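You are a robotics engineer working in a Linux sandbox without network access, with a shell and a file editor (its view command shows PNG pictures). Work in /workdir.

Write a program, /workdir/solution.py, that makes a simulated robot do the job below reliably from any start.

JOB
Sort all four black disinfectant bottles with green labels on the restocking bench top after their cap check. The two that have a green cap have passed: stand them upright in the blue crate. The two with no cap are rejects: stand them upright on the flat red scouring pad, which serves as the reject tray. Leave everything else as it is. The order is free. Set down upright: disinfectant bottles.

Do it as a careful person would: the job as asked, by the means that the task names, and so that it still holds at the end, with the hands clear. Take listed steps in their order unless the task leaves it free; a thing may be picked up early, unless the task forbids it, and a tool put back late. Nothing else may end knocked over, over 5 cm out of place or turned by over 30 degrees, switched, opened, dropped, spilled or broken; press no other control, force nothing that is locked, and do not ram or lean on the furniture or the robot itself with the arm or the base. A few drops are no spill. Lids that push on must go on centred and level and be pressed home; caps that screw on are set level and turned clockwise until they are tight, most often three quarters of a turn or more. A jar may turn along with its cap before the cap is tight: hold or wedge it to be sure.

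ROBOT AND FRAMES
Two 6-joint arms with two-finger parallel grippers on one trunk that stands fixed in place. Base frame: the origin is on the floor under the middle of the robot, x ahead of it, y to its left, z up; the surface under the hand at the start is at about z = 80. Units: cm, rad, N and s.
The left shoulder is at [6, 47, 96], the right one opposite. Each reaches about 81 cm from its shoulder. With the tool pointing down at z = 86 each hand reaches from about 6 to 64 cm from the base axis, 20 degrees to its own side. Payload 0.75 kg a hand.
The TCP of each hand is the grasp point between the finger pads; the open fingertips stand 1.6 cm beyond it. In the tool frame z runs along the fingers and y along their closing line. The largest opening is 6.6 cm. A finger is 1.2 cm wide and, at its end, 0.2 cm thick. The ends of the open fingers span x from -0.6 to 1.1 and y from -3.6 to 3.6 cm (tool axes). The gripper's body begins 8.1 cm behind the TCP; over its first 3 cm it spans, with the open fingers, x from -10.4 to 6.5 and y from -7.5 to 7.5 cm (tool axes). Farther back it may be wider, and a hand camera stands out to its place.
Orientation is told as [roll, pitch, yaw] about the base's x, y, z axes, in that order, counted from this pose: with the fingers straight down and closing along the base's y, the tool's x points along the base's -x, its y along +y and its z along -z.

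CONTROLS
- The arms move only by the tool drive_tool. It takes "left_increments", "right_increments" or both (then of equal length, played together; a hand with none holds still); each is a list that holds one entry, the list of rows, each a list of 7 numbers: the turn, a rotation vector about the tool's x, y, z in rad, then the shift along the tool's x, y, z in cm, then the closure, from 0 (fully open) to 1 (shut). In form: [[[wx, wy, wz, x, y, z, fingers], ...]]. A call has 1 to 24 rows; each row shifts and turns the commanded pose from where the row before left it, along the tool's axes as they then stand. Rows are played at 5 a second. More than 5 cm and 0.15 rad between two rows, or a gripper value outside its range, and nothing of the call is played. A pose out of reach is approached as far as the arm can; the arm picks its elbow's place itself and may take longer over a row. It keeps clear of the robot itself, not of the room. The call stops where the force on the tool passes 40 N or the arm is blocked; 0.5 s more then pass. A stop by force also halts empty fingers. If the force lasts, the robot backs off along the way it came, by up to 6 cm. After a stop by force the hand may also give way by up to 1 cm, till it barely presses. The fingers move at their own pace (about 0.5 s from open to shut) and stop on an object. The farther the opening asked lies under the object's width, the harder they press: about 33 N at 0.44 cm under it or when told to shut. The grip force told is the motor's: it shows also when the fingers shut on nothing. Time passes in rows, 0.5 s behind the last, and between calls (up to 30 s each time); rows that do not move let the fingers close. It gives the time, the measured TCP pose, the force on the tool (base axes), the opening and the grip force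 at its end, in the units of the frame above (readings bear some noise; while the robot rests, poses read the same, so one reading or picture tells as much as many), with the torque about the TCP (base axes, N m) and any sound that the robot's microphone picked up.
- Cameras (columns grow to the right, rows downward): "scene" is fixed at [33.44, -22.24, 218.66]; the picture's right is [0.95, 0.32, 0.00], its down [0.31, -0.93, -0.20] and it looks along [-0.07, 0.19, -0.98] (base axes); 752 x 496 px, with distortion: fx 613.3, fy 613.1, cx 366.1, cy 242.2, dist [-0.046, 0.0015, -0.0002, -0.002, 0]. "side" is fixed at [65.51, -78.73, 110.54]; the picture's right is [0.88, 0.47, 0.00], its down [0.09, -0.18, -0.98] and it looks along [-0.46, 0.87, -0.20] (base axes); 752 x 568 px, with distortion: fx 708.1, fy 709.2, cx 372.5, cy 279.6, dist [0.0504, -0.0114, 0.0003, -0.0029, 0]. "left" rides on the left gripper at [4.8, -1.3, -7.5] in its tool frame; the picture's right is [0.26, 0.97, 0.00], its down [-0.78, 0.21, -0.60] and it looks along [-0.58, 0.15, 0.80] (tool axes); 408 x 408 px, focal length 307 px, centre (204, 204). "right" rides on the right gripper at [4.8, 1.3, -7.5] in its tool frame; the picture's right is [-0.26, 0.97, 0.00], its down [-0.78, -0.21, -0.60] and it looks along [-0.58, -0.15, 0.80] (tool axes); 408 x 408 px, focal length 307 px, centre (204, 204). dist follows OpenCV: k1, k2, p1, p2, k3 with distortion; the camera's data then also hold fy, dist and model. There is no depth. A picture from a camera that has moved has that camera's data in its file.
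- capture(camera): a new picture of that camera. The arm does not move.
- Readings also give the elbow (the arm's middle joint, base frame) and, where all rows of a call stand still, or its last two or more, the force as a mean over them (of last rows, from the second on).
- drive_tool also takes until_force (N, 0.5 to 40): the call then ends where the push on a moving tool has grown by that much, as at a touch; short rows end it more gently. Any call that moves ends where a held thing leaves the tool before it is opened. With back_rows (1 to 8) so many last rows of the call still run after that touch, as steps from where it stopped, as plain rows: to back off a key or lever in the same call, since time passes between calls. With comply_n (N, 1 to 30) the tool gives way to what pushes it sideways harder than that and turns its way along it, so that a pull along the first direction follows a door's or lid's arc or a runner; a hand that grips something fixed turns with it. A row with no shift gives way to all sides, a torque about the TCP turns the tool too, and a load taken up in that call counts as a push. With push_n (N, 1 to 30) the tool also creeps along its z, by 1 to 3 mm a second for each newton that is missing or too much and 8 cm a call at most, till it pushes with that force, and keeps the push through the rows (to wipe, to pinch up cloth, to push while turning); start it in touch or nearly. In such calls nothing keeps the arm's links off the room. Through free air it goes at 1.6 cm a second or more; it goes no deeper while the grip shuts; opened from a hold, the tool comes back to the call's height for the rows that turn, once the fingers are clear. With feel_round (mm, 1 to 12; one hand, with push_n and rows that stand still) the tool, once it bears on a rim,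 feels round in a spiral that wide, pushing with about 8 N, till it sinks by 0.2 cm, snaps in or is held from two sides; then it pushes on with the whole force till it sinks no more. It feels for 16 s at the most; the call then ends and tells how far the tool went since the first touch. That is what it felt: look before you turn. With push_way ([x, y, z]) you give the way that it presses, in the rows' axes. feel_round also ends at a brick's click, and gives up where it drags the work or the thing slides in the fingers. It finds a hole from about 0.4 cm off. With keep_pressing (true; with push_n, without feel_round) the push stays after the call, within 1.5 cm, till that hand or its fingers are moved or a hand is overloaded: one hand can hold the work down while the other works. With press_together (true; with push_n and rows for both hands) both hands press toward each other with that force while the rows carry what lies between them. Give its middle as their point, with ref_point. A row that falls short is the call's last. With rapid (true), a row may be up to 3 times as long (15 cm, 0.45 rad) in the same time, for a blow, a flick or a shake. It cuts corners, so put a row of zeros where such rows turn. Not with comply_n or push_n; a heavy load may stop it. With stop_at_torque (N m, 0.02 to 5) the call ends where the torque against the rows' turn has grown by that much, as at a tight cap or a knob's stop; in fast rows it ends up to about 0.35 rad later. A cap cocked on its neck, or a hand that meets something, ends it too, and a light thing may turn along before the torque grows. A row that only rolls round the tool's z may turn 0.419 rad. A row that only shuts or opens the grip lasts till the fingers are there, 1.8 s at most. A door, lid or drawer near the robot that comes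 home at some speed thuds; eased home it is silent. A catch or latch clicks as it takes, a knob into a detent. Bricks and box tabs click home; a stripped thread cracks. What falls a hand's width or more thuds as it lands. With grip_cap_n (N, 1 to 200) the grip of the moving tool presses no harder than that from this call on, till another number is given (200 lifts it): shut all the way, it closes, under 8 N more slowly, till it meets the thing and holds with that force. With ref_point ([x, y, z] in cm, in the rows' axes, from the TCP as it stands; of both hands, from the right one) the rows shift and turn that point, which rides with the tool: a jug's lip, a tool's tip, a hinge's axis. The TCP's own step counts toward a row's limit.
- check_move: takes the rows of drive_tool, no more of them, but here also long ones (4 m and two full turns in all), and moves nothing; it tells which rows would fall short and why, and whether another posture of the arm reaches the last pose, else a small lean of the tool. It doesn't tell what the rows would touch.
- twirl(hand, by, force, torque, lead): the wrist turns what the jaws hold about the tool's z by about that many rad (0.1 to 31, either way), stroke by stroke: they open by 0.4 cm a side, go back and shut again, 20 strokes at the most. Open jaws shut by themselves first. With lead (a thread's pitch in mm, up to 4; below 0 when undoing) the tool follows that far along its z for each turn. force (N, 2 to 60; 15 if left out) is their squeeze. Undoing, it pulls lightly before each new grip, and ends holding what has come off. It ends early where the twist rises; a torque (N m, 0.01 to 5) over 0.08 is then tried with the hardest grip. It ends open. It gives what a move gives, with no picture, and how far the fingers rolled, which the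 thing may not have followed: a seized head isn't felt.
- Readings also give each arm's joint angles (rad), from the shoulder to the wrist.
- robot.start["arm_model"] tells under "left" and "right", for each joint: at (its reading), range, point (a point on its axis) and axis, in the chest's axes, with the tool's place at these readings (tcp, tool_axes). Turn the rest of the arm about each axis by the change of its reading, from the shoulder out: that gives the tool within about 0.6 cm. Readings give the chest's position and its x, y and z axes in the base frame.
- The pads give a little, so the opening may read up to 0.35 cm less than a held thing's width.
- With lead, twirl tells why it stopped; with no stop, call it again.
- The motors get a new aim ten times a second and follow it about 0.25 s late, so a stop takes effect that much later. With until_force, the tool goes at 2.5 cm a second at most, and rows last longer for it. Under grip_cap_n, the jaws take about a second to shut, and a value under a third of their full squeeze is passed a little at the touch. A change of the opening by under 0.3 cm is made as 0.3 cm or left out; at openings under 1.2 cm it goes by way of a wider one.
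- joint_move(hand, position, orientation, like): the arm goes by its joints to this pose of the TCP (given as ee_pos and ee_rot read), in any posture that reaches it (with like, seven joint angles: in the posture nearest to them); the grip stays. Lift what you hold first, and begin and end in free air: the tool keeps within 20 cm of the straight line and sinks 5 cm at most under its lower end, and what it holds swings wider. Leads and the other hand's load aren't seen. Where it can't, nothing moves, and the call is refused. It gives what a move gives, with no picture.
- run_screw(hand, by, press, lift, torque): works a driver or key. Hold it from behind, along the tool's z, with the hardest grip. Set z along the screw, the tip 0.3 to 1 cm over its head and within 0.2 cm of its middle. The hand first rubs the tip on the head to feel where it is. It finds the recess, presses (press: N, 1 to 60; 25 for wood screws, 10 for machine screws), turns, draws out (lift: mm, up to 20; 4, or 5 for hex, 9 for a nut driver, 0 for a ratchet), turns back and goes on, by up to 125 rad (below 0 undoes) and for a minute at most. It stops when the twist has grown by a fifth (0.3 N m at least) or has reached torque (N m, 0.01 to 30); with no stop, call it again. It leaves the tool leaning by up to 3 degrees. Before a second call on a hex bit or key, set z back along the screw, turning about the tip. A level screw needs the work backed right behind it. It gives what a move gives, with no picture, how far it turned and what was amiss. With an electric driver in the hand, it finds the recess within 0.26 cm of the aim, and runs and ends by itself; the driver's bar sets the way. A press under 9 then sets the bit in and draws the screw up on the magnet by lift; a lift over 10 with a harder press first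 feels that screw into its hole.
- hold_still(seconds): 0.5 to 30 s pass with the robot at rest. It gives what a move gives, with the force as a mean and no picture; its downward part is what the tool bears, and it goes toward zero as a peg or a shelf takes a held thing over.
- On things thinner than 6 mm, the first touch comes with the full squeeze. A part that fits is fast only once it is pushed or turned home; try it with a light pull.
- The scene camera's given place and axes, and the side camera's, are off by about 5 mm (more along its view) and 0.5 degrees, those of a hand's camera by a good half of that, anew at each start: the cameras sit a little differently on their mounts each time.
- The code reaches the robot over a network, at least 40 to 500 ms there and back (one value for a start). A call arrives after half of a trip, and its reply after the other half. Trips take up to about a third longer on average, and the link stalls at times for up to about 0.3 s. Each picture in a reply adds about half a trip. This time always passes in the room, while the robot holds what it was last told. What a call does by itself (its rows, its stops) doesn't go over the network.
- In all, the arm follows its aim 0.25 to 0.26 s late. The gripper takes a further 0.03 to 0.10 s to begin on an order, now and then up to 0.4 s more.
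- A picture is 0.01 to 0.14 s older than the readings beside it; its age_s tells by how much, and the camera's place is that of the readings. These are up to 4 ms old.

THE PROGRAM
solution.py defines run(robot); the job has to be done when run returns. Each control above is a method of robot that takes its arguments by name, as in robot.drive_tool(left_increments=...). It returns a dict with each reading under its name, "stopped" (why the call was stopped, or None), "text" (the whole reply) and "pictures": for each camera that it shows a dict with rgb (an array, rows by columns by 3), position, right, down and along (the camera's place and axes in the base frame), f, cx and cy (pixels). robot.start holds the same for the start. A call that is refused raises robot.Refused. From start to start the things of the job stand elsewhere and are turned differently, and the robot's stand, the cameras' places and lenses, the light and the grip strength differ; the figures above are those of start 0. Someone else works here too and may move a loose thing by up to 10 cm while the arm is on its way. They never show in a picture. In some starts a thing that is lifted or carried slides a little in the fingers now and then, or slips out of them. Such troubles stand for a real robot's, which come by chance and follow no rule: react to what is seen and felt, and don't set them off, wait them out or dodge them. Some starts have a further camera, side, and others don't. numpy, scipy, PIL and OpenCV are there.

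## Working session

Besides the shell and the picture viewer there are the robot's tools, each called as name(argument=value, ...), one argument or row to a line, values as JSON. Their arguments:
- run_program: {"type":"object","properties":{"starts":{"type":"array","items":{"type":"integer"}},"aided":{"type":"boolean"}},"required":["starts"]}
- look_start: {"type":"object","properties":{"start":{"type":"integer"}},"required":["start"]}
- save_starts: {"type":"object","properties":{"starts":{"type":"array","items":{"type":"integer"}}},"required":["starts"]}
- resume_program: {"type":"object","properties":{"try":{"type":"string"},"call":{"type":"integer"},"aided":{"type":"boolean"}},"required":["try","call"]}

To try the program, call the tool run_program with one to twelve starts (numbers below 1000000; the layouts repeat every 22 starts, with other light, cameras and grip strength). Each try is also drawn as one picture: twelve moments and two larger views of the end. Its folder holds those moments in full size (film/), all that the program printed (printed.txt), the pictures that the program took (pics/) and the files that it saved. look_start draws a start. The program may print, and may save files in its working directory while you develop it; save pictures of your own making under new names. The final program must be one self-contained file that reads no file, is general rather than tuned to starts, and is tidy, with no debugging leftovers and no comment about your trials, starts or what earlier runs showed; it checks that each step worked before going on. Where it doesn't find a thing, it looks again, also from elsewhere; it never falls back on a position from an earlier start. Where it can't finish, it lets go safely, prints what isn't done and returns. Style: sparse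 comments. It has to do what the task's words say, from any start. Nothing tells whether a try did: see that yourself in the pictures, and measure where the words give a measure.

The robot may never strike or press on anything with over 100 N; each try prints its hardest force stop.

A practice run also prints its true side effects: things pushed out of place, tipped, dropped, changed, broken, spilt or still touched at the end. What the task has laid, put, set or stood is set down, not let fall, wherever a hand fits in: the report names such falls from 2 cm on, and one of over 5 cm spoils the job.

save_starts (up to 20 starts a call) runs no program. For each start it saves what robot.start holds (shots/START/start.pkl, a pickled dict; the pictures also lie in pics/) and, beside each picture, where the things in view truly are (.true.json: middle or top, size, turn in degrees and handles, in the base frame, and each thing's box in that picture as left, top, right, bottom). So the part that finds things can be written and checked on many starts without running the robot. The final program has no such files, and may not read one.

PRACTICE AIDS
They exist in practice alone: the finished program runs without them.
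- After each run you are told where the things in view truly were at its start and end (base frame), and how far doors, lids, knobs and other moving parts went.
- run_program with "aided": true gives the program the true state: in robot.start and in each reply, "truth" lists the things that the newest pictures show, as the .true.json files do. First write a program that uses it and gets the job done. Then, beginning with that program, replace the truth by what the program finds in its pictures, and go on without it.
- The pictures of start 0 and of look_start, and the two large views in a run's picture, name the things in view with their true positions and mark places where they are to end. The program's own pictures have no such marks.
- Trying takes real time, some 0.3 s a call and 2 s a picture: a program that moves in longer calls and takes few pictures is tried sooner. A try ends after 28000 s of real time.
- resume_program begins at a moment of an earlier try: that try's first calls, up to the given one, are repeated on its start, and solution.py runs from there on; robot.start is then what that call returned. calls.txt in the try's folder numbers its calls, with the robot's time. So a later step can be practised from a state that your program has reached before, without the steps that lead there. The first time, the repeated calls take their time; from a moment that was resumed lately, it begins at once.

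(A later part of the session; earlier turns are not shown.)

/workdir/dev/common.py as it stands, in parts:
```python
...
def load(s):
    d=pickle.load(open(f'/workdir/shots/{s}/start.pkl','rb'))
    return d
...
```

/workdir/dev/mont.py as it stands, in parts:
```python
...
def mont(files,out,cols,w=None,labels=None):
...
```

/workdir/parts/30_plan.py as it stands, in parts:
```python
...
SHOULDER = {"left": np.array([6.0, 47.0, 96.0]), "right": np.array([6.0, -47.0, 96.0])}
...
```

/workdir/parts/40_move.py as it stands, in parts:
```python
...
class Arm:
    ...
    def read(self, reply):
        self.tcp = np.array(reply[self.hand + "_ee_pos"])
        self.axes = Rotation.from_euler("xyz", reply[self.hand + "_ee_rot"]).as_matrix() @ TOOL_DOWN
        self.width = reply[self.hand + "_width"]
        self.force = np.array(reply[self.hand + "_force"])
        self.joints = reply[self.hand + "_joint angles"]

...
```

```bash
cd /workdir && ls . parts dev runs | head -100 && cat parts/10_head.py parts/20_see.py
```

```text
.:
dev
parts
pics
runs
shots
solution.py
start0

dev:
aided1.py
common.py
m1.png
m2.png
m3.png
mont.py
plantest.py
seetest.py
summ.py

parts:
10_head.py
20_see.py
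30_plan.py
40_move.py

runs:
003_start14
003_start19
004_start0
004_start13
004_start18
004_start3
005_start0
005_start1
005_start10
005_start13
005_start2
005_start3
005_start4
005_start5
005_start6
005_start7
005_start8
005_start9
"""Sort four disinfectant bottles: capped ones into the crate, open ones onto the pad."""
from dataclasses import dataclass, field, replace
from itertools import product

import cv2
import numpy as np
from scipy.ndimage import binary_fill_holes, map_coordinates
from scipy.optimize import minimize
from scipy.sparse import coo_matrix
from scipy.sparse.csgraph import dijkstra
from scipy.spatial.transform import Rotation

BENCH_Z = 80.0
PAD_HALF, PAD_TOP = np.array([7.5, 5.0]), BENCH_Z + 0.9
CRATE_HALF, CRATE_INNER = np.array([17.0, 13.0]), np.array([15.1, 11.1])
CRATE_FLOOR, CRATE_RIM = BENCH_Z + 1.2, BENCH_Z + 12.0
BODY_R = 3.1
GRIP_HEIGHT = 17.7
UP = np.array([0.0, 0.0, 1.0])


@dataclass(eq=False)
class Bottle:
    foot: np.ndarray
    capped: bool


@dataclass
class World:
    bottles: list
    pad: np.ndarray  # x, y, heading of the long side
    crate: np.ndarray

    def without(self, bottle):
        return replace(self, bottles=[b for b in self.bottles if b is not bottle])


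def norm(v):
    return np.linalg.norm(v, axis=-1)


def unit(v):
    return v / np.maximum(norm(v), 1e-9)[..., None]


def planar_axes(frame):
    c, s = np.cos(frame[2]), np.sin(frame[2])
    return np.array([[c, s], [-s, c]])


def to_local(frame, xy):
    return (xy[..., :2] - frame[:2]) @ planar_axes(frame).T


def to_base(frame, local):
    return frame[:2] + np.asarray(local) @ planar_axes(frame)


def outside(frame, half, xy):
    """Signed distance from a rectangle."""
    over = np.abs(to_local(frame, xy)) - half
    return norm(np.maximum(over, 0)) + np.minimum(over.max(-1), 0)


# Seeing

DARK, LABEL, CAP, RED, BLUE = range(5)
# Circles (height, radius) whose hulls make up a bottle.
BODY = [(0.1, 2.7), (0.7, 3.08), (11.9, 3.1), (13.9, 2.8), (16.3, 1.4)]
NECK = [(16.3, 1.35), (18.6, 1.35)]
LID = [(16.8, 1.8), (18.8, 1.8), (19.0, 1.65)]
LABEL_R, LABEL_LOW, LABEL_HIGH = 3.0, 3.6, 11.0
SEARCH_X, SEARCH_Y = (22.0, 82.0), (-56.0, 56.0)


class View:
    def __init__(self, picture):
        self.eye = np.array(picture["position"], float)
        self.frame = np.array([picture["right"], picture["down"], picture["along"]], float)
        self.focal = np.array([picture["f"], picture.get("fy", picture["f"])])
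        self.centre = np.array([picture["cx"], picture["cy"]]) - 0.5
        self.lens = picture.get("dist", np.zeros(5))
        r, g, b = cv2.split(cv2.GaussianBlur(np.float32(picture["rgb"]), (0, 0), 0.8))
        bright = np.maximum(np.maximum(r, g), b) + 10
        self.maps = np.dstack([
            np.log(np.percentile(bright, 70) / bright) / 0.7,
            np.clip(np.minimum(np.minimum(g - b, 2.5 * (r - b)), 5 * (g - r)) / (0.45 * bright), 0, 1.5),
            np.clip(np.minimum(np.minimum(g - r, 1.8 * (g - b)), g + 2 * b - 3 * r) / (0.45 * bright), 0, 1.5),
            np.clip(np.minimum(r - b, r + b - 2 * g) / (0.45 * bright), 0, 1.5) * (r > b),
            np.clip(np.minimum(b - r, 1.5 * b - 2 * g + 0.5 * r) / (0.36 * bright), 0, 1.5)]).astype(np.float32)
        self.hidden = np.zeros(r.shape, np.uint8)

    def project(self, points):
        local = (points - self.eye) @ self.frame.T
        x, y = np.moveaxis(np.clip(local[..., :2] / np.maximum(local[..., 2:], 0.5), -1.5, 1.5), -1, 0)
        k1, k2, p1, p2, k3 = self.lens
        r2 = x * x + y * y
        gain = 1 + r2 * (k1 + r2 * (k2 + r2 * k3)) + 2 * p1 * y + 2 * p2 * x
        return np.stack([x * gain + p2 * r2, y * gain + p1 * r2], -1) * self.focal + self.centre

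    def pixels_per_cm(self, points):
        return self.focal[0] / np.maximum((points - self.eye) @ self.frame[2], 1.0)

    def at(self, pixels, kind):
        where = np.broadcast_arrays(pixels[..., 1], pixels[..., 0], kind)
        return map_coordinates(self.maps, where, order=1, mode="nearest")

    def shows(self, pixels):
        return map_coordinates(self.hidden, [pixels[..., 1], pixels[..., 0]], order=0, cval=1) == 0

    def cover(self, mask, points, grow=1):
        hull = cv2.convexHull(np.int32(self.project(points).round()))
        cv2.fillConvexPoly(mask, hull, 1)
        cv2.polylines(mask, [hull], True, 1, grow)

    def hide_balls(self, centres, radii):
        for pixel, radius in zip(self.project(centres), radii * self.pixels_per_cm(centres)):
            cv2.circle(self.hidden, np.int32(pixel).tolist(), int(radius), 1, -1)

    def certainty(self, xy):
        """Inverse covariance of a place on the bench, given how well a camera's pose is known."""
        ray = np.r_[xy[:2], BENCH_Z] - self.eye
        return (np.eye(2) - np.outer(unit(ray)[:2], unit(ray)[:2])) / (0.25 + (0.009 * norm(ray)) ** 2)


def rings(circles, foot, axis=UP, count=40):
    first = unit(np.cross(axis, [0.01, 1.0, 0.02] if abs(axis[1]) < 0.8 else [1.0, 0.0, 0.0]))
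    angle = np.linspace(0, 2 * np.pi, count, endpoint=False)[:, None]
    spokes = np.cos(angle) * first + np.sin(angle) * np.cross(axis, first)
    return np.vstack([foot + height * axis + radius * spokes for height, radius in circles])


def outline(view, foot, axis, capped):
    """Points on a bottle's visible edges, their outward normals in the picture and the colour inside."""
    solids = [rings(circles, foot, axis) for circles in (BODY, LID if capped else NECK)]
    shadows = [np.float32(view.project(solid)) for solid in solids]
    hulls = [cv2.convexHull(shadow, returnPoints=False)[:, 0] for shadow in shadows]

    def clear_of(part, points):
        hull = shadows[part][hulls[part]]
        return np.array([cv2.pointPolygonTest(hull, p, True) < -1 for p in view.project(points).tolist()], bool)

    edges = []
    for part, (solid, shadow, hull) in enumerate(zip(solids, shadows, hulls)):
        loop = np.r_[hull, hull[0]]
        run = np.r_[0, np.cumsum(norm(np.diff(shadow[loop], axis=0)))]
        marks = np.linspace(0, run[-1], 40 if part else 90, endpoint=False)
        near = view.pixels_per_cm(solid[loop])
        points = np.stack([np.interp(marks, run, c * near) / np.interp(marks, run, near) for c in solid[loop].T], -1)
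        pixels = view.project(points)
        normals = unit(np.roll(pixels, -1, 0) - np.roll(pixels, 1, 0))[:, ::-1] * [1, -1]
        normals *= np.sign((normals * (pixels - pixels.mean(0))).sum())
        height = (points - foot) @ axis
        kinds = np.where((height > LABEL_LOW) & (height < LABEL_HIGH), LABEL, CAP if part and capped else DARK)
        keep = clear_of(1 - part, points) | (kinds == CAP)
        edges.append((points[keep], normals[keep], kinds[keep]))
    for height, way in ((LABEL_LOW, -1), (LABEL_HIGH, 1)):
        points = rings([(height, LABEL_R)], foot, axis)
        facing = (unit(points - foot - height * axis) * unit(view.eye - points)).sum(-1) > 0.2
        points = points[facing & clear_of(1, points)]
        edges.append((points, unit(view.project(points + way * axis) - view.project(points)),
                      np.full(len(points), LABEL)))
    points, normals, kinds = (np.concatenate(column) for column in zip(*edges))
    if norm(np.cross(axis, unit(view.eye - foot))) < 0.15:
        kinds[kinds == LABEL] = DARK
    return points, normals, kinds


def edge_support(view, points, normals, kinds, reach):
    """Share of the edge points in view at which the picture changes as it should."""
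    pixels = view.project(points)
    step = view.at(pixels - reach * normals, kinds) - view.at(pixels + reach * normals, kinds)
    seen = view.shows(pixels)
    return (np.clip(step / 0.5, -0.5, 1) * seen).sum(-1) / (seen.sum(-1) + 4)


def fit_bottle(view, neck, axis, capped, spread, start=None, reach=0.9):
    """Fit a bottle's outline. spread: how far the neck (x, y, z) and the axis (x, y) may be off."""
    def placed(offset):
        tipped = unit(axis + np.r_[offset[3:], 0])
        return neck + offset[:3] - GRIP_HEIGHT * tipped, tipped

    offset = np.zeros(5) if start is None else np.r_[start - neck, 0, 0]
    scale = view.pixels_per_cm(neck)
    for share in (1.0, 0.7, 0.5, 0.3, 0.2, 0.15):
        foot, tipped = placed(offset)
        points, normals, kinds = outline(view, foot, tipped, capped)
        pixels = view.project(points)
        span = max(share * reach * scale, 2.5)
        steps = np.arange(-span, span + 0.01, 0.5)
        line = pixels[:, None] + steps[:, None] * normals[:, None]
        fall = view.at(line - normals[:, None], kinds[:, None]) - view.at(line + normals[:, None], kinds[:, None])
        vote = np.maximum(fall * np.exp(-0.5 * (steps / span) ** 2), 1e-3) ** 6
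        miss = vote @ steps / vote.sum(1)
        weight = np.clip(fall.max(1) / 0.2 - 0.3, 0, 1) * view.shows(pixels)
        slope = np.stack([((view.project(points + 0.01 * e) - pixels) * normals).sum(-1) / 0.01 for e in np.eye(3)], -1)
        slope = np.c_[slope, slope[:, :2] * ((points - foot) @ tipped - GRIP_HEIGHT)[:, None]]
        prior, change = np.diag(12 / np.square(spread)), np.zeros(5)
        for _ in range(4):
            trust = weight / (1 + ((miss - slope @ change) / (0.3 * span)) ** 2) ** 2
            change = np.linalg.solve(slope.T * trust @ slope + prior, slope.T @ (trust * miss) - prior @ offset)
        offset += change
    foot, tipped = placed(offset)
    return neck + offset[:3], tipped, edge_support(view, *outline(view, foot, tipped, capped), 2.5)


def likeness(view, feet):
    """How well the colours at these places suit an upright bottle, and how much of it is in view."""
    sight = unit(view.eye - feet - 9 * UP)
    toward = unit(sight * [1, 1, 0] + 1e-6)
    across = np.cross(UP, toward)
    height, radius, rise, turn = np.array([
        (*band, turn) for turn in np.radians(np.arange(0, 360, 40)) for band in
        [(1.8, 3.1, 0), (4.8, 3, 0), (7.3, 3, 0), (9.8, 3, 0), (12.7, 3, 0.15), (15, 2.1, 0.55)]]).T[..., None]
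    spokes = np.cos(turn) * toward[:, None] + np.sin(turn) * across[:, None]
    pixels = view.project(feet[:, None] + height * UP + radius * spokes)
    area = np.maximum(((np.cos(rise) * spokes + np.sin(rise) * UP) * sight[:, None]).sum(-1) - 0.1, 0) * radius[:, 0]
    labelled = (height[:, 0] > LABEL_LOW) & (height[:, 0] < LABEL_HIGH)
    green, cap = (np.clip(2 * view.at(pixels, kind), 0, 1) for kind in (LABEL, CAP))
    sides = [feet + z * UP + 4.3 * way * across for z in (2, 12) for way in (-1, 1)]
    ends = [feet + z * UP + way * (3.2 * np.cross(sight, across) + 3 * across * side)
            for z, way in ((0, -1), (14, 1)) for side in (-1, 1)]
    around = np.percentile(view.at(view.project(np.stack(sides + ends, 1)), DARK), 40, axis=1)
    black = np.clip((view.at(pixels, DARK) - around[:, None]) / 0.7, 0, 1)
    match = np.where(labelled, green, np.maximum(black * (1 - green), cap * (height[:, 0] > 12)))
    seen = area * view.shows(pixels)
    return (match * seen).sum(1) / (seen.sum(1) + 1e-6), seen.sum(1) / area.sum(1)


def spot_bottles(view, floor):
    """Upright bottles in a picture, with their scores. floor gives the height that they would stand on."""
    xy = np.stack(np.meshgrid(np.arange(*SEARCH_X), np.arange(*SEARCH_Y)), -1).reshape(-1, 2)
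    feet = np.c_[xy, floor(xy)]
    match, seen = likeness(view, feet)
    promise = match * np.minimum(seen / 0.5, 1)
    candidates = []
    while len(candidates) < 14 and promise.max() > 0.35:
        foot = feet[promise.argmax()]
        promise[norm(xy - foot[:2]) < 3.5] = 0
        crown = view.project(rings([(18.0, 0.6), (18.8, 1.0)], foot, count=8))
        capped = np.mean(view.at(crown, CAP) > 0.5) > 0.25
        neck, _, _ = fit_bottle(view, foot + GRIP_HEIGHT * UP, UP, capped, [3, 3, 1e-3, 1e-4, 1e-4], reach=1.2)
        candidates.append(Bottle(neck - GRIP_HEIGHT * UP, bool(capped)))

    def rate(bottle, found):
        view.hidden = before.copy()
        for other, _ in found:
            if norm(other.foot - view.eye) < norm(bottle.foot - view.eye):
                cover_bottle(view, view.hidden, other)
        match, seen = likeness(view, bottle.foot[None])
        edges = edge_support(view, *outline(view, bottle.foot, UP, bottle.capped), 2.5)
        return match[0] * edges * min(seen[0] / 0.4, 1)

    before, found = view.hidden, []
    while candidates:
        best, score = max(((b, rate(b, found)) for b in candidates), key=lambda pair: pair[1])
        if score < 0.25:
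            break
        found.append((best, score))
        candidates = [b for b in candidates if norm(b.foot[:2] - best.foot[:2]) > 5.5]
    view.hidden = before
    return found


def cover_bottle(view, mask, bottle):
    for circles in (BODY, LID):
        view.cover(mask, rings(circles, bottle.foot), 3)


def box(frame, half, top, taper=0.0):
    corners = np.array([[-1, -1], [-1, 1], [1, 1], [1, -1]])
    return np.vstack([np.c_[to_base(frame, corners * (half - inset)), np.full(4, z)]
                      for inset, z in ((taper, BENCH_Z), (0, top))])


def pad_box(frame):
    return box(frame, PAD_HALF, PAD_TOP)


def crate_box(frame):
    return box(frame, CRATE_HALF, CRATE_RIM, 1.0)


def spot_box(view, colour, corners, hidden):
    """Place and heading of a coloured box, with the share of its outline's area that shows that colour."""
    mask = np.uint8(view.maps[..., colour] > 0.5)
    closed = cv2.morphologyEx(cv2.morphologyEx(mask, cv2.MORPH_OPEN, np.ones((3, 3))), cv2.MORPH_CLOSE, np.ones((5, 5)))
    inside = np.maximum(np.clip(2 * view.maps[..., colour] - 0.6, 0, 1), binary_fill_holes(closed) & (closed == 0))
    weight = np.where(hidden, inside, 2 * inside - 1)
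    running = np.pad(np.cumsum(weight, 1), ((1, 1), (1, 0)))
    share = (np.arange(40)[:, None, None] + 0.5) / 40

    def fill(frame):
        hull = cv2.convexHull(np.float32(view.project(corners(frame))))[:, 0].astype(float)
        sides = np.roll(hull, -1, 0) - hull
        line = hull + share * sides
        total = map_coordinates(running, [line[..., 1] + 1, line[..., 0] + 0.5], order=1, mode="nearest")
        return total.mean(0) @ sides[:, 1], line[..., 0].mean(0) @ sides[:, 1]

    shape = corners(np.zeros(3))
    xy = np.stack(np.meshgrid(np.arange(*SEARCH_X), np.arange(*SEARCH_Y)), -1)
    pixels = view.project(np.dstack([xy, np.full(xy.shape[:2], shape[:, 2].mean())]))
    plan = map_coordinates(inside, [pixels[..., 1], pixels[..., 0]], order=1)
    middle = xy.reshape(-1, 2)[cv2.GaussianBlur(plan, (0, 0), 0.7 * shape[:, 1].max(), borderType=cv2.BORDER_CONSTANT).argmax()]

    def climb(frame, size, tries):
        simplex = frame + size * np.vstack([np.zeros(3), np.diag([1, 1, 0.1])])
        return minimize(lambda f: -fill(f)[0], frame, method="Nelder-Mead",
                        options={"initial_simplex": simplex, "maxfev": tries, "xatol": 0.005, "fatol": 0.5})

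    rough = min((climb(np.r_[middle, turn], 2.5, 70) for turn in np.arange(6) * np.pi / 6), key=lambda r: r.fun)
    frame = climb(rough.x, 0.5, 150).x
    total, area = fill(frame)
    return frame, total / max(area, 1)
```

```bash
cd /workdir && cat parts/30_plan.py parts/40_move.py
```

```text
# Planning. A pose is [x, y, z, swing, lean]: the tool leans out from straight down,
# in a direction that is swung from the one pointing away from the shoulder.

SHOULDER = {"left": np.array([6.0, 47.0, 96.0]), "right": np.array([6.0, -47.0, 96.0])}
UPPER_ARM, FOREARM, WRIST_TO_TCP = 30.6, 30.0, 20.0
TOOL_DOWN = np.diag([-1.0, 1.0, -1.0])
STAND_EDGE, STAND_TOP = 19.0, 84.0
# Balls (x, y, z, radius in the tool frame) that cover the open gripper.
HAND_BALLS = np.array(
    [[x, side * y, z, r] for side in (-1, 1) for x, y, z, r in
     [(0.2, 3.4, 0.8, 0.8), (0, 4.0, -2.4, 1.5), (0, 4.5, -6.0, 2.4), (0, 5.2, -10.0, 3.1), (0, 1.8, -10.0, 3.1)]]
    + [[5.0, 0, -8.8, 2.2], [-8.0, 0, -13.0, 4.0], [0, 0, -15.0, 3.6], [0, 0, -20.0, 4.0]])


def tool_axes(hand, pose):
    away = pose[..., :2] - SHOULDER[hand][:2]
    heading = np.arctan2(away[..., 1], away[..., 0]) + pose[..., 3]
    ch, sh, cl, sl = np.cos(heading), np.sin(heading), np.cos(pose[..., 4]), np.sin(pose[..., 4])
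    columns = [(-cl * ch, -cl * sh, -sl), (-sh, ch, 0 * ch), (sl * ch, sl * sh, -cl)]
    return np.stack([np.stack(c, -1) for c in columns], -1)


def posture(hand, pose, stretch=58.0):
    """Whether the arm reaches the poses well inside its joint ranges, with its elbow and wrist."""
    along = tool_axes(hand, pose)[..., 2]
    wrist = pose[..., :3] - WRIST_TO_TCP * along
    span = wrist - SHOULDER[hand]
    out = unit(span * [1, 1, 0])
    bend = np.arccos(np.clip((norm(span) ** 2 - UPPER_ARM ** 2 - FOREARM ** 2) / (2 * UPPER_ARM * FOREARM), -1, 1))
    upper = np.arccos(unit(span)[..., 2]) - np.arctan2(FOREARM * np.sin(bend), UPPER_ARM + FOREARM * np.cos(bend))
    elbow = SHOULDER[hand] + UPPER_ARM * (np.sin(upper)[..., None] * out + np.cos(upper)[..., None] * UP)
    fore, side = unit(wrist - elbow), np.cross(UP, out)
    pitch = np.arccos(np.clip((fore * along).sum(-1), -1, 1))
    roll = np.arctan2((side * along).sum(-1), (np.cross(side, fore) * along).sum(-1))
    steady = (np.abs(pose[..., 3]) < 1e-3) | ((pitch > 0.2) & (np.abs(roll) < 2.0))
    reached = ((norm(span) < stretch) & (norm(span[..., :2]) > 9) & (bend < 2.55) & (upper > -0.9)
               & (pitch < 2.1) & steady)
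    return reached, elbow, wrist


def arm_balls(hand, tcp, axes, elbow):
    wrist = tcp - WRIST_TO_TCP * axes[..., 2]
    share = np.linspace(0.15, 1, 6)[:, None]
    links = [a[..., None, :] + share * (elbow - a)[..., None, :] for a in (wrist, SHOULDER[hand])]
    on_hand = tcp[..., None, :] + np.einsum("...ij,kj->...ki", axes, HAND_BALLS[:, :3])
    return np.concatenate([on_hand] + links, -2), np.r_[HAND_BALLS[:, 3], np.full(2 * len(share), 3.8)]


def gap(world, points, radius=0.0):
    """Distance from the things on the bench to level discs at these points."""
    def apart(level, top):
        return np.hypot(np.maximum(level - radius, 0), np.maximum(points[..., 2] - top, 0))

    wall = np.maximum(outside(world.crate, CRATE_HALF, points), -outside(world.crate, CRATE_INNER, points))
    gaps = [apart(wall, CRATE_RIM), apart(points[..., 0] - STAND_EDGE, STAND_TOP)]
    for bottle in world.bottles:
        level = norm(points[..., :2] - bottle.foot[:2])
        gaps += [apart(level - BODY_R, bottle.foot[2] + 14.5), apart(level - 1.8, bottle.foot[2] + 19.0)]
    return np.min(gaps, 0)


def room(hand, pose, world, loaded=False):
    """Clearance of the arm, and of the bottle that it holds; below zero where out of reach."""
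    reached, elbow, _ = posture(hand, pose)
    centres, radii = arm_balls(hand, pose[..., :3], tool_axes(hand, pose), elbow)
    free = (gap(world, centres) - radii).min(-1)
    if loaded:
        free = np.minimum(free, gap(world, pose[..., :3] - (GRIP_HEIGHT + SAG) * UP, BODY_R))
    return np.where(reached, free, -1.0)


SAG = 1.5
LIFT = 4.5
TRAVEL_Z = 107.0


def shifted(pose, by):
    moved = np.array(pose, float)
    moved[..., :3] += by
    return moved


def grip_poses(foot):
    angles = product(np.radians([0, -20, 20, -40, 40]), np.radians(np.arange(15, 81, 5)))
    return np.array([np.r_[foot + GRIP_HEIGHT * UP, swing, lean] for swing, lean in angles])


def way_out(hand, pose):
    """From a bottle's neck back along the fingers and up to travelling height."""
    axes = tool_axes(hand, pose)
    back = (0.25 * axes[..., 0] - axes[..., 2]) * [1, 1, 0]
    return [pose, shifted(pose, 4.0 * back + 3.8 * UP), shifted(pose, 8.5 * back + 8.0 * UP)]


def densify(path, step=1.0):
    legs = [np.linspace(a, b, int(norm((b - a)[:3]) / step) + 2)[1:] for a, b in zip(path[:-1], path[1:])]
    return np.vstack([path[0]] + legs)


def carry_path(hand, start, goal, world):
    """The way for a held bottle, round or over the other things, or None."""
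    known = [start[:2], goal[:2], world.pad[:2], world.crate[:2]] + [b.foot[:2] for b in world.bottles]
    hull = cv2.convexHull(np.float32(known))

    def toll(poses):
        stray = np.array([-cv2.pointPolygonTest(hull, (float(x), float(y)), True) for x, y in poses[:, :2]])
        free = np.full(len(poses), -1.0)
        free[stray < 9] = room(hand, poses[stray < 9], world, loaded=True)
        price = 1 + 1.5 * np.maximum(4 - free, 0) ** 2 + 0.5 * np.maximum(stray - 2, 0)
        return np.where(free > 0.7, price, np.inf)

    def cost(path):
        poses = densify(path)
        return (toll(poses[1:]) * np.maximum(norm(np.diff(poses[:, :3], axis=0)), 1e-6)).sum()

    low = min(start[2], goal[2])
    grid = np.stack(np.meshgrid(np.arange(22, 82, 2.0), np.arange(-56, 57, 2.0), low + np.arange(0, 21, 4.0),
                                start[3], start[4], indexing="ij"), -1)[:, :, :, 0, 0]
    nodes = grid.reshape(-1, 5)
    price = toll(nodes)
    index = np.pad(np.where(np.isfinite(price), np.arange(len(nodes)), -1).reshape(grid.shape[:3]), 1,
                   constant_values=-1)
    pairs = np.hstack([np.stack([index.ravel(), np.roll(index, step, (0, 1, 2)).ravel()])
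                       for step in product((-1, 0, 1), repeat=3) if step > (0, 0, 0)])
    a, b = pairs[:, (pairs >= 0).all(0)]
    graph = coo_matrix((norm(nodes[a] - nodes[b]) * (price[a] + price[b]) / 2, (a, b)), shape=(len(nodes),) * 2)
    first, last = (np.argmin(norm(nodes - end) + 0.05 * price) for end in (start, goal))
    length, before = dijkstra(graph, directed=False, indices=last, return_predecessors=True)
    if not np.isfinite(length[first]):
        return None
    chain = [first]
    while chain[-1] != last:
        chain.append(before[chain[-1]])
    rough = [start] + list(nodes[chain]) + [goal]
    legs = [cost(rough[i:i + 2]) for i in range(len(rough) - 1)]
    path, i = [start], 0
    while i < len(legs):
        i = next(j for j in range(len(legs), i, -1)
                 if j == i + 1 or cost([rough[i], rough[j]]) < 1.02 * sum(legs[i:j]))
        path.append(rough[i])
    return path if np.isfinite(cost(path)) else None


def in_place(bottle, world, slack=0.0):
    if bottle.capped:
        return outside(world.crate, CRATE_INNER, bottle.foot) < -1
    return outside(world.pad, PAD_HALF, bottle.foot) < slack - BODY_R


def free_spots(capped, hand, world):
    """Places for a bottle's foot in the crate or on the pad, the best first."""
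    if capped:
        spots = [np.r_[to_base(world.crate, local), CRATE_FLOOR]
                 for local in product((-9.0, -5.5, 5.5, 9.0), (-4.5, 0.0, 4.5))]
        spots = [s for s in spots if gap(world, s, BODY_R) > 2.5]
        return sorted(spots, key=lambda s: 0.1 * norm(s - SHOULDER[hand]) - min(gap(world, s, BODY_R), 6))
    spots = [np.r_[to_base(world.pad, local), PAD_TOP] for local in product((-3.7, 3.7), (-0.9, 0.9))]
    spots = [s for s in spots if gap(world, s, BODY_R) > 0.7]
    return sorted(spots, key=lambda s: -0.05 * norm(s - SHOULDER[hand]) - min(gap(world, s, BODY_R), 3))


@dataclass
class Move:
    hand: str
    bottle: Bottle
    pick: np.ndarray
    put: np.ndarray
    cost: float


def grip_room(hand, poses, world):
    marks = np.array([shifted(poses, LIFT * UP)] + way_out(hand, poses))
    return room(hand, np.concatenate([marks, (marks[1:] + marks[:-1]) / 2]), world).min(0)


def options(hand, bottle, spots, world):
    """Grips with which this hand can both take the bottle and stand it on one of the spots."""
    rest = world.without(bottle)
    picks = grip_poses(bottle.foot)
    at_pick = grip_room(hand, picks, rest)
    usable = at_pick > 1
    for rank, spot in enumerate(spots if usable.any() else []):
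        puts = grip_poses(spot)[usable]
        for pick, put, free in zip(picks[usable], puts, np.minimum(at_pick[usable], grip_room(hand, puts, rest))):
            if free > 1:
                yield Move(hand, bottle, pick, put, put[4] + 0.6 * abs(put[3]) + 0.05 * rank + 0.4 * max(2.5 - free, 0))


def sorting_moves(world, bottles):
    return (move for b in bottles for hand in SHOULDER
            for move in options(hand, b, free_spots(b.capped, hand, world.without(b)), world))


def outcome(move, world):
    placed = Bottle(move.put[:3] - GRIP_HEIGHT * UP, move.bottle.capped)
    return replace(world, bottles=world.without(move.bottle).bottles + [placed])


def can_carry(move, world):
    ends = (shifted(pose, LIFT * UP) for pose in (move.pick, move.put))
    return carry_path(move.hand, *ends, world.without(move.bottle)) is not None


def next_move(world, waiting):
    """The move that is easiest together with the one that it leaves for the other bottle of its kind."""
    for capped in (False, True):
        kind = [b for b in waiting if b.capped == capped]
        ranked, tried = [], {}
        for move in sorted(sorting_moves(world, kind), key=lambda m: m.cost):
            key = (move.bottle, *move.put[:2].round(1))
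            if key not in tried:
                others = [b for b in kind if b is not move.bottle]
                tried[key] = min((m.cost for m in sorting_moves(outcome(move, world), others)), default=9 * len(others))
            ranked.append((move.cost ** 2 + tried[key] ** 2, move))
        for _, move in sorted(ranked, key=lambda r: r[0])[:25]:
            if can_carry(move, world):
                return move
    return None


# Motion

class Interrupted(Exception):
    """A step did not go as planned; the bench has to be looked at afresh."""


class Arm:
    def __init__(self, robot, hand):
        self.robot, self.hand, self.closure = robot, hand, 0.0
        self.home = np.array([25.0, SHOULDER[hand][1], 112.0, 0.0, 0.2])
        self.read(robot.start)
        self.trust_readings()

    def read(self, reply):
        self.tcp = np.array(reply[self.hand + "_ee_pos"])
        self.axes = Rotation.from_euler("xyz", reply[self.hand + "_ee_rot"]).as_matrix() @ TOOL_DOWN
        self.width = reply[self.hand + "_width"]
        self.force = np.array(reply[self.hand + "_force"])
        self.joints = reply[self.hand + "_joint angles"]

    def trust_readings(self):
        """Take the measured pose for the commanded one, which a stop leaves unknown."""
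        away = self.tcp - SHOULDER[self.hand]
        swing = np.arctan2(-self.axes[0, 1], self.axes[1, 1]) - np.arctan2(away[1], away[0])
        self.pose = np.r_[self.tcp, (swing + np.pi) % (2 * np.pi) - np.pi, np.arctan2(-self.axes[2, 0], -self.axes[2, 2])]
        self.command = self.tcp, self.axes
        self.exact = False

    def drive(self, poses):
        rows = []
        for pose in poses:
            place, axes = self.command
            self.pose, self.command = pose, (pose[:3], tool_axes(self.hand, pose))
            turn = Rotation.from_matrix(axes.T @ self.command[1]).as_rotvec()
            rows.append(np.r_[turn, axes.T @ (pose[:3] - place), self.closure].tolist())
        reply = self.robot.drive_tool(**{self.hand + "_increments": [rows]})
        self.read(reply)
        trouble = reply["stopped"] or next((key for key in reply if "out of reach" in key), None)
        if trouble:
            self.trust_readings()
            raise Interrupted(trouble)

    def follow(self, path, step=3.0):
        """Move through the poses, starting and ending each call gently."""
        path = np.array([self.pose] + list(path))
        heading = tool_axes(self.hand, path)[..., 1]
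        change = np.diff(path, axis=0)
        turn = norm(np.diff(heading, axis=0)) + np.abs(change[:, 4])
        done = np.r_[0, np.cumsum(np.maximum(norm(change[:, :3]), 36 * turn) + 1e-6)] / step
        marks = np.linspace(0, done[-1], int(done[-1] / 18) + 2)
        for begin, end in zip(marks[:-1], marks[1:]):
            count = int(min(end - begin + 5, 3 * (end - begin) + 1))
            pace = np.minimum(np.minimum(np.arange(count) + 1, count - np.arange(count)), 4)
            at = begin + (end - begin) * np.cumsum(pace) / pace.sum()
            self.drive(np.stack([np.interp(at, done, column) for column in path.T], -1))

    def nudge(self, by, step=1.5):
        self.follow([shifted(self.pose, by)], step)

    def settle(self, place, within=0.2):
        """Make up for the joints' give until the reading is at the place."""
        for _ in range(3):
            if norm(place - self.tcp) > within:
                self.nudge(np.clip(place - self.tcp, -2.5, 2.5))

    def fingers(self, closure):
        self.closure = closure
        self.drive([self.pose] * 2)

    def park(self):
        self.follow([shifted(self.pose, max(TRAVEL_Z - self.pose[2], 0) * UP), self.home])
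        if not self.exact:
            angles = Rotation.from_matrix(self.command[1] @ TOOL_DOWN).as_euler("xyz")
            self.read(self.robot.joint_move(hand=self.hand, position=self.home[:3].tolist(),
                                            orientation=angles.tolist(), like=self.joints))
            self.exact = True
```

```bash
cd /workdir && cat dev/aided1.py dev/common.py dev/seetest.py dev/mont.py
```

```text
import pickle
def from_truth(T,old=None):
    caps=[np.array(t['centre']) for t in T if t['name']=='pine disinfectant cap']
    B=[Bottle(np.r_[t['centre'][:2],t['foot_top_z'][0]],any(norm(c-t['centre'])<9 for c in caps)) for t in T if t['name']=='pine disinfectant bottle' and t['tilt']<20]
    pad=[np.r_[t['centre'][:2],np.radians(t['yaw'])] for t in T if t['name']=='scouring pad']
    cr=[np.r_[t['top'][:2],np.radians(t['yaw'])] for t in T if t['name']=='crate']
    if old is not None:
        from scipy.optimize import linear_sum_assignment as lsa
        i,j=lsa(np.minimum(np.array([[norm(b.foot-c.foot) for c in old.bottles] for b in B]).reshape(len(B),len(old.bottles)),1e3)**.3)
        for a,b in zip(i,j): B[a].capped=old.bottles[b].capped
        B+=[c for k,c in enumerate(old.bottles) if k not in j]
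    return World(B,pad[0] if pad else old.pad,cr[0] if cr else old.crate)
def run(robot):
    log=[]
    arms={h:Arm(robot,h) for h in SHOULDER}
    fixed=[c for c in ('scene','side') if c in robot.start['pictures']]
    def snap(tag,cams):
        T={}
        for c in cams:
            r=robot.capture(camera=c)
            log.append(dict(tag=tag,cam=c,pic=r['pictures'][c],truth=r['truth'],arms={h:(a.tcp,a.axes,a.width,a.joints) for h,a in arms.items()}))
            for t in r['truth']:
                p=np.array(t.get('centre',t.get('top')))
                if not any(k[0]==t['name'] and norm(p-k[1])<2 for k in T): T[(t['name'],tuple(p))]=t
        return list(T.values())
    def held(a,T,tag):
        B=[t for t in T if t['name']=='pine disinfectant bottle']
        t=min(B,key=lambda t:norm(a.tcp-t['centre']))
        print('   ',tag,'cmd',a.pose[:3].round(1),'err',(a.tcp-a.pose[:3]).round(2),'F',a.force,'w',a.width,'bottle-tcp',(t['centre']-a.tcp).round(1),'tilt',t['tilt'],'foot',t['foot_top_z'][0])
    try:
        for a in arms.values(): a.park();print('park err',a.tcp-a.pose[:3])
        w=from_truth(robot.start['truth'])
        for k in range(7):
            w=from_truth(snap('survey',fixed),w)
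            print('world',[(b.foot.tolist(),b.capped) for b in w.bottles],w.pad.round(2),w.crate.round(2))
            todo=[b for b in w.bottles if not in_place(b,w,1.5)]
            if not todo: break
            m=next_move(w,todo)
            if m is None: print('STUCK');break
            a=arms[m.hand];print('move',m.hand,m.pick.round(2),m.put.round(2))
            try:
                way=way_out(m.hand,m.pick)
                a.follow([way[2]]);w2=from_truth(snap('far',[m.hand]+fixed),w)
                if any(min(norm(b.foot-c.foot) for c in w.bottles)>1 for b in w2.bottles) or norm(w2.pad-w.pad)>1 or norm(w2.crate-w.crate)>1: raise Interrupted('MOVED at far')
                a.follow([way[1]],1.5);a.settle(way[1][:3]);w2=from_truth(snap('near',[m.hand]),w)
                if any(min(norm(b.foot-c.foot) for c in w.bottles)>1 for b in w2.bottles): raise Interrupted('MOVED at near')
                a.nudge(m.pick[:3]-a.tcp,1.);a.settle(m.pick[:3]);held(a,snap('at',[m.hand]),'at')
                a.fingers(1.);held(a,snap('shut',[m.hand]),'shut')
                z0=a.tcp[2]-m.bottle.foot[2]
                path=carry_path(m.hand,shifted(m.pick,LIFT*UP),shifted(m.put,LIFT*UP),w.without(m.bottle))
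                path=[shifted(p,1.0*UP) for p in path];a.follow(path[:1],1.2);held(a,snap('lift',[m.hand]),'lift')
                a.follow(path[1:],2.);held(a,snap('carried',[m.hand]),'carried')
                a.nudge(m.put[:3]+3*UP-a.tcp);T=snap('hover',[m.hand]+fixed);held(a,T,'hover')
                w2=from_truth(T,w)
                if norm(w2.pad-w.pad)>1 or norm(w2.crate-w.crate)>1: print('MOVED goal',w2.pad,w2.crate)
                lag=a.tcp[2]-a.pose[2];tr=[]
                for i in range(18):
                    a.nudge(-0.4*UP);l=a.tcp[2]-a.pose[2];tr.append((round(float(a.tcp[2]-m.put[2]),2),round(float(l),2),float(a.force[2])))
                    if i>2 and tr[-3][0]-tr[-1][0]<.2: break
                print('    down',tr)
                held(a,snap('down',[m.hand]+fixed),'down')
                a.fingers(0.);held(a,snap('open',[m.hand]),'open')
                a.follow(way_out(m.hand,m.put)[1:],1.5);T=snap('after',[m.hand])
                t=min([t for t in T if t['name']=='pine disinfectant bottle'],key=lambda t:norm(m.put[:3]-t['centre']))
                e=np.r_[t['centre'][:2]-m.put[:2],0];ax=tool_axes(m.hand,m.put)
                print('PLACED',m.hand,'lean',np.degrees(m.put[3:]).round(),'out',round(e@np.cross(ax[:,1],UP),2),'side',round(e@ax[:,1],2),'tilt',t['tilt']);m.bottle.foot=m.put[:3]-GRIP_HEIGHT*UP
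            except Interrupted as e:
                print('INTERRUPTED',e,a.tcp);held(a,snap('trouble',[m.hand]+fixed),'trouble');a.fingers(0.);a.follow(way_out(m.hand,a.pose)[1:])
            a.park()
    finally:
        pickle.dump(log,open('log.pkl','wb'))
        print('.'*3000)
import pickle,json,glob,numpy as np,cv2
def load(s):
    d=pickle.load(open(f'/workdir/shots/{s}/start.pkl','rb'))
    return d
def truth(s):
    T={}
    for f in glob.glob(f'/workdir/shots/{s%22}/pics/*.true.json'):
        for t in json.load(open(f))['things']:
            T[(t['name'],tuple(t.get('centre',t.get('top'))))]=t
    caps=[np.array(k[1][:2]) for k in T if k[0]=='pine disinfectant cap']
    B=[(np.array(k[1][:2]),any(np.linalg.norm(c-k[1][:2])<1 for c in caps)) for k in T if k[0]=='pine disinfectant bottle']
    pad=[(*t['centre'][:2],np.radians(t['yaw'])) for k,t in T.items() if k[0]=='scouring pad'][0]
    crate=[(*t['top'][:2],np.radians(t['yaw'])) for k,t in T.items() if k[0]=='crate'][0]
    return dict(bottles=B,pad=np.array(pad),crate=np.array(crate))
def proj(c,P):
    d=np.asarray(P,float)-c['position']
    z=d@c['along'];x=d@c['right']/z;y=d@c['down']/z
    if 'dist' in c:
        k1,k2,p1,p2,k3=c['dist'];r2=x*x+y*y;g=1+r2*(k1+r2*(k2+r2*k3))
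        x,y=x*g+2*p1*x*y+p2*(r2+2*x*x),y*g+p1*(r2+2*y*y)+2*p2*x*y
    return np.stack([c['f']*x+c['cx'],c.get('fy',c['f'])*y+c['cy']],-1)
import sys,time,pickle,glob;sys.path.insert(0,'dev')
from common import truth,load
from mont import mont
exec(open('parts/10_head.py').read()+open('parts/20_see.py').read()+open('parts/30_plan.py').read())
np.set_printoptions(precision=2,suppress=True)
def cases():
    for f in sorted(glob.glob(sys.argv[1])):
        s=int(f.split('start')[1].split('/')[0]);log=pickle.load(open(f,'rb'))
        L=[e for e in log if e['tag']=='survey']
        for k,e in enumerate(L):
            mates=[x for x in L[max(k-1,0):k+2] if all(np.all(x['arms'][h][0]==e['arms'][h][0]) for h in SHOULDER)]
            TT=sum([x['truth'] for x in mates],[])
            B={tuple(t['centre'][:2]) for t in TT if t['name']=='pine disinfectant bottle'}
            yield s,k,e,np.array(list(B)),truth(s)
good=[];bad=[];E=[]
for s,k,e,B,T in cases():
    v=View(e['pic'])
    if unit(v.eye-[45,0,80])[2]<0.45: continue
    t=time.time()
    for h in SHOULDER:
        tcp,axes=e['arms'][h][:2];v.hide_balls(*arm_balls(h,tcp,axes,posture(h,np.r_[tcp,0,.2])[1]))
    cr,cs=spot_box(v,BLUE,crate_box,v.hidden);pad,ps=spot_box(v,RED,pad_box,v.hidden|(v.maps[...,DARK]>1)|(v.maps[...,LABEL]>.3))
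    fl=lambda xy:np.where(outside(cr,CRATE_HALF,xy)<0,CRATE_FLOOR,np.where(outside(pad,PAD_HALF,xy)<0,PAD_TOP,BENCH_Z))
    F=spot_bottles(v,fl)
    m=v.hidden.copy()
    for b,sc in F[:4]: cover_bottle(v,m,b)
    v.cover(m,crate_box(cr),3)
    pad,ps=spot_box(v,RED,pad_box,m)
    d=lambda a,b:np.r_[(a-b)[:2],np.degrees((a[2]-b[2]+np.pi/2)%np.pi-np.pi/2)]
    o=[];n=0
    for b,sc in F:
        er=b.foot[:2]-B[norm(B-b.foot[:2]).argmin()]
        if norm(er)<2.5: good.append(sc);n+=1;o.append(f"{'C' if b.capped else 'o'}{sc:.2f}({er[0]:.1f},{er[1]:.1f})")
        else: bad.append(sc);o.append(f"FALSE{sc:.2f}{b.foot[:2].round()}")
        if b.foot[2]>80.5 and b.foot[2]<81: E.append(er-d(pad,T['pad'])[:2])
    if k<2 or n<4 or len(F)>4 or sum(b.capped for b,_ in F)!=2 or F[-1][1]<.45: print(s,k,e['cam'],f'cr {cs:.2f}',d(cr,T['crate']).round(1),f'pad {ps:.2f}',d(pad,T['pad']).round(1),*o,f'{time.time()-t:.1f}s')
print(np.sort(good)[:15],np.sort(bad)[::-1][:15],np.mean(E,0),np.std(E,0),np.abs(E).max(0))
import sys,cv2,numpy as np
def mont(files,out,cols,w=None,labels=None):
    ims=[cv2.imread(f) if isinstance(f,str) else f.copy() for f in files]
    if w: ims=[cv2.resize(i,(w,int(i.shape[0]*w/i.shape[1])),interpolation=cv2.INTER_AREA if w<i.shape[1] else cv2.INTER_CUBIC) for i in ims]
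    H=max(i.shape[0] for i in ims);W=max(i.shape[1] for i in ims)
    rows=(len(ims)+cols-1)//cols
    M=np.zeros((rows*H,cols*W,3),np.uint8)
    for k,i in enumerate(ims):
        lab=labels[k] if labels else (files[k] if isinstance(files[k],str) else str(k))
        cv2.putText(i,str(lab)[-40:],(3,14),0,0.5,(0,255,255),1)
        M[k//cols*H:k//cols*H+i.shape[0],k%cols*W:k%cols*W+i.shape[1]]=i
    cv2.imwrite(out,M)
if __name__=='__main__':
    mont(sys.argv[4:],sys.argv[1],int(sys.argv[2]),int(sys.argv[3]) or None)
```

```bash
cd /workdir && cat > dev/handtest.py <<'EOF'
import sys,time,pickle,glob;sys.path.insert(0,'dev')
from mont import mont
exec(open('parts/10_head.py').read()+open('parts/20_see.py').read()+open('parts/30_plan.py').read())
np.set_printoptions(precision=2,suppress=True)
log=pickle.load(open(sys.argv[1],'rb'))
ims=[];labs=[]
for e in log:
    if e['cam'] in SHOULDER and e['tag'] in ('far','near','at','lift','hover','after'):
        ims.append(e['pic']['rgb'][...,::-1]);labs.append(e['tag'])
mont(ims[:24],'dev/m1.png',6,300,labs)
print(log[2]['truth'][:3],[ (k,v) for k,v in log[2]['pic'].items() if k!='rgb'])
EOF
python3 dev/handtest.py runs/005_start6/log.pkl
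```

```text
[{'name': 'pine disinfectant bottle', 'centre': [32.3, 25.2, 89.3], 'size': [6.2, 6.2, 18.6], 'yaw': -69.0, 'tilt': 0, 'foot_top_z': [80.0, 98.6]}, {'name': 'crate', 'top': [53.3, 22.0, 81.2], 'size': [30.2, 22.2], 'yaw': -90.0}, {'name': 'pine disinfectant bottle', 'centre': [33.8, 2.9, 89.3], 'size': [6.2, 6.2, 18.6], 'yaw': 164.0, 'tilt': 0, 'foot_top_z': [80.0, 98.6]}] [('position', array([ 29.65, -22.09, 110.51])), ('right', array([-0.5 ,  0.86,  0.08])), ('down', array([0.53, 0.23, 0.81])), ('along', array([ 0.68,  0.45, -0.58])), ('f', 307.2), ('cx', 204.0), ('cy', 204.0), ('age_s', 0.038)]
```

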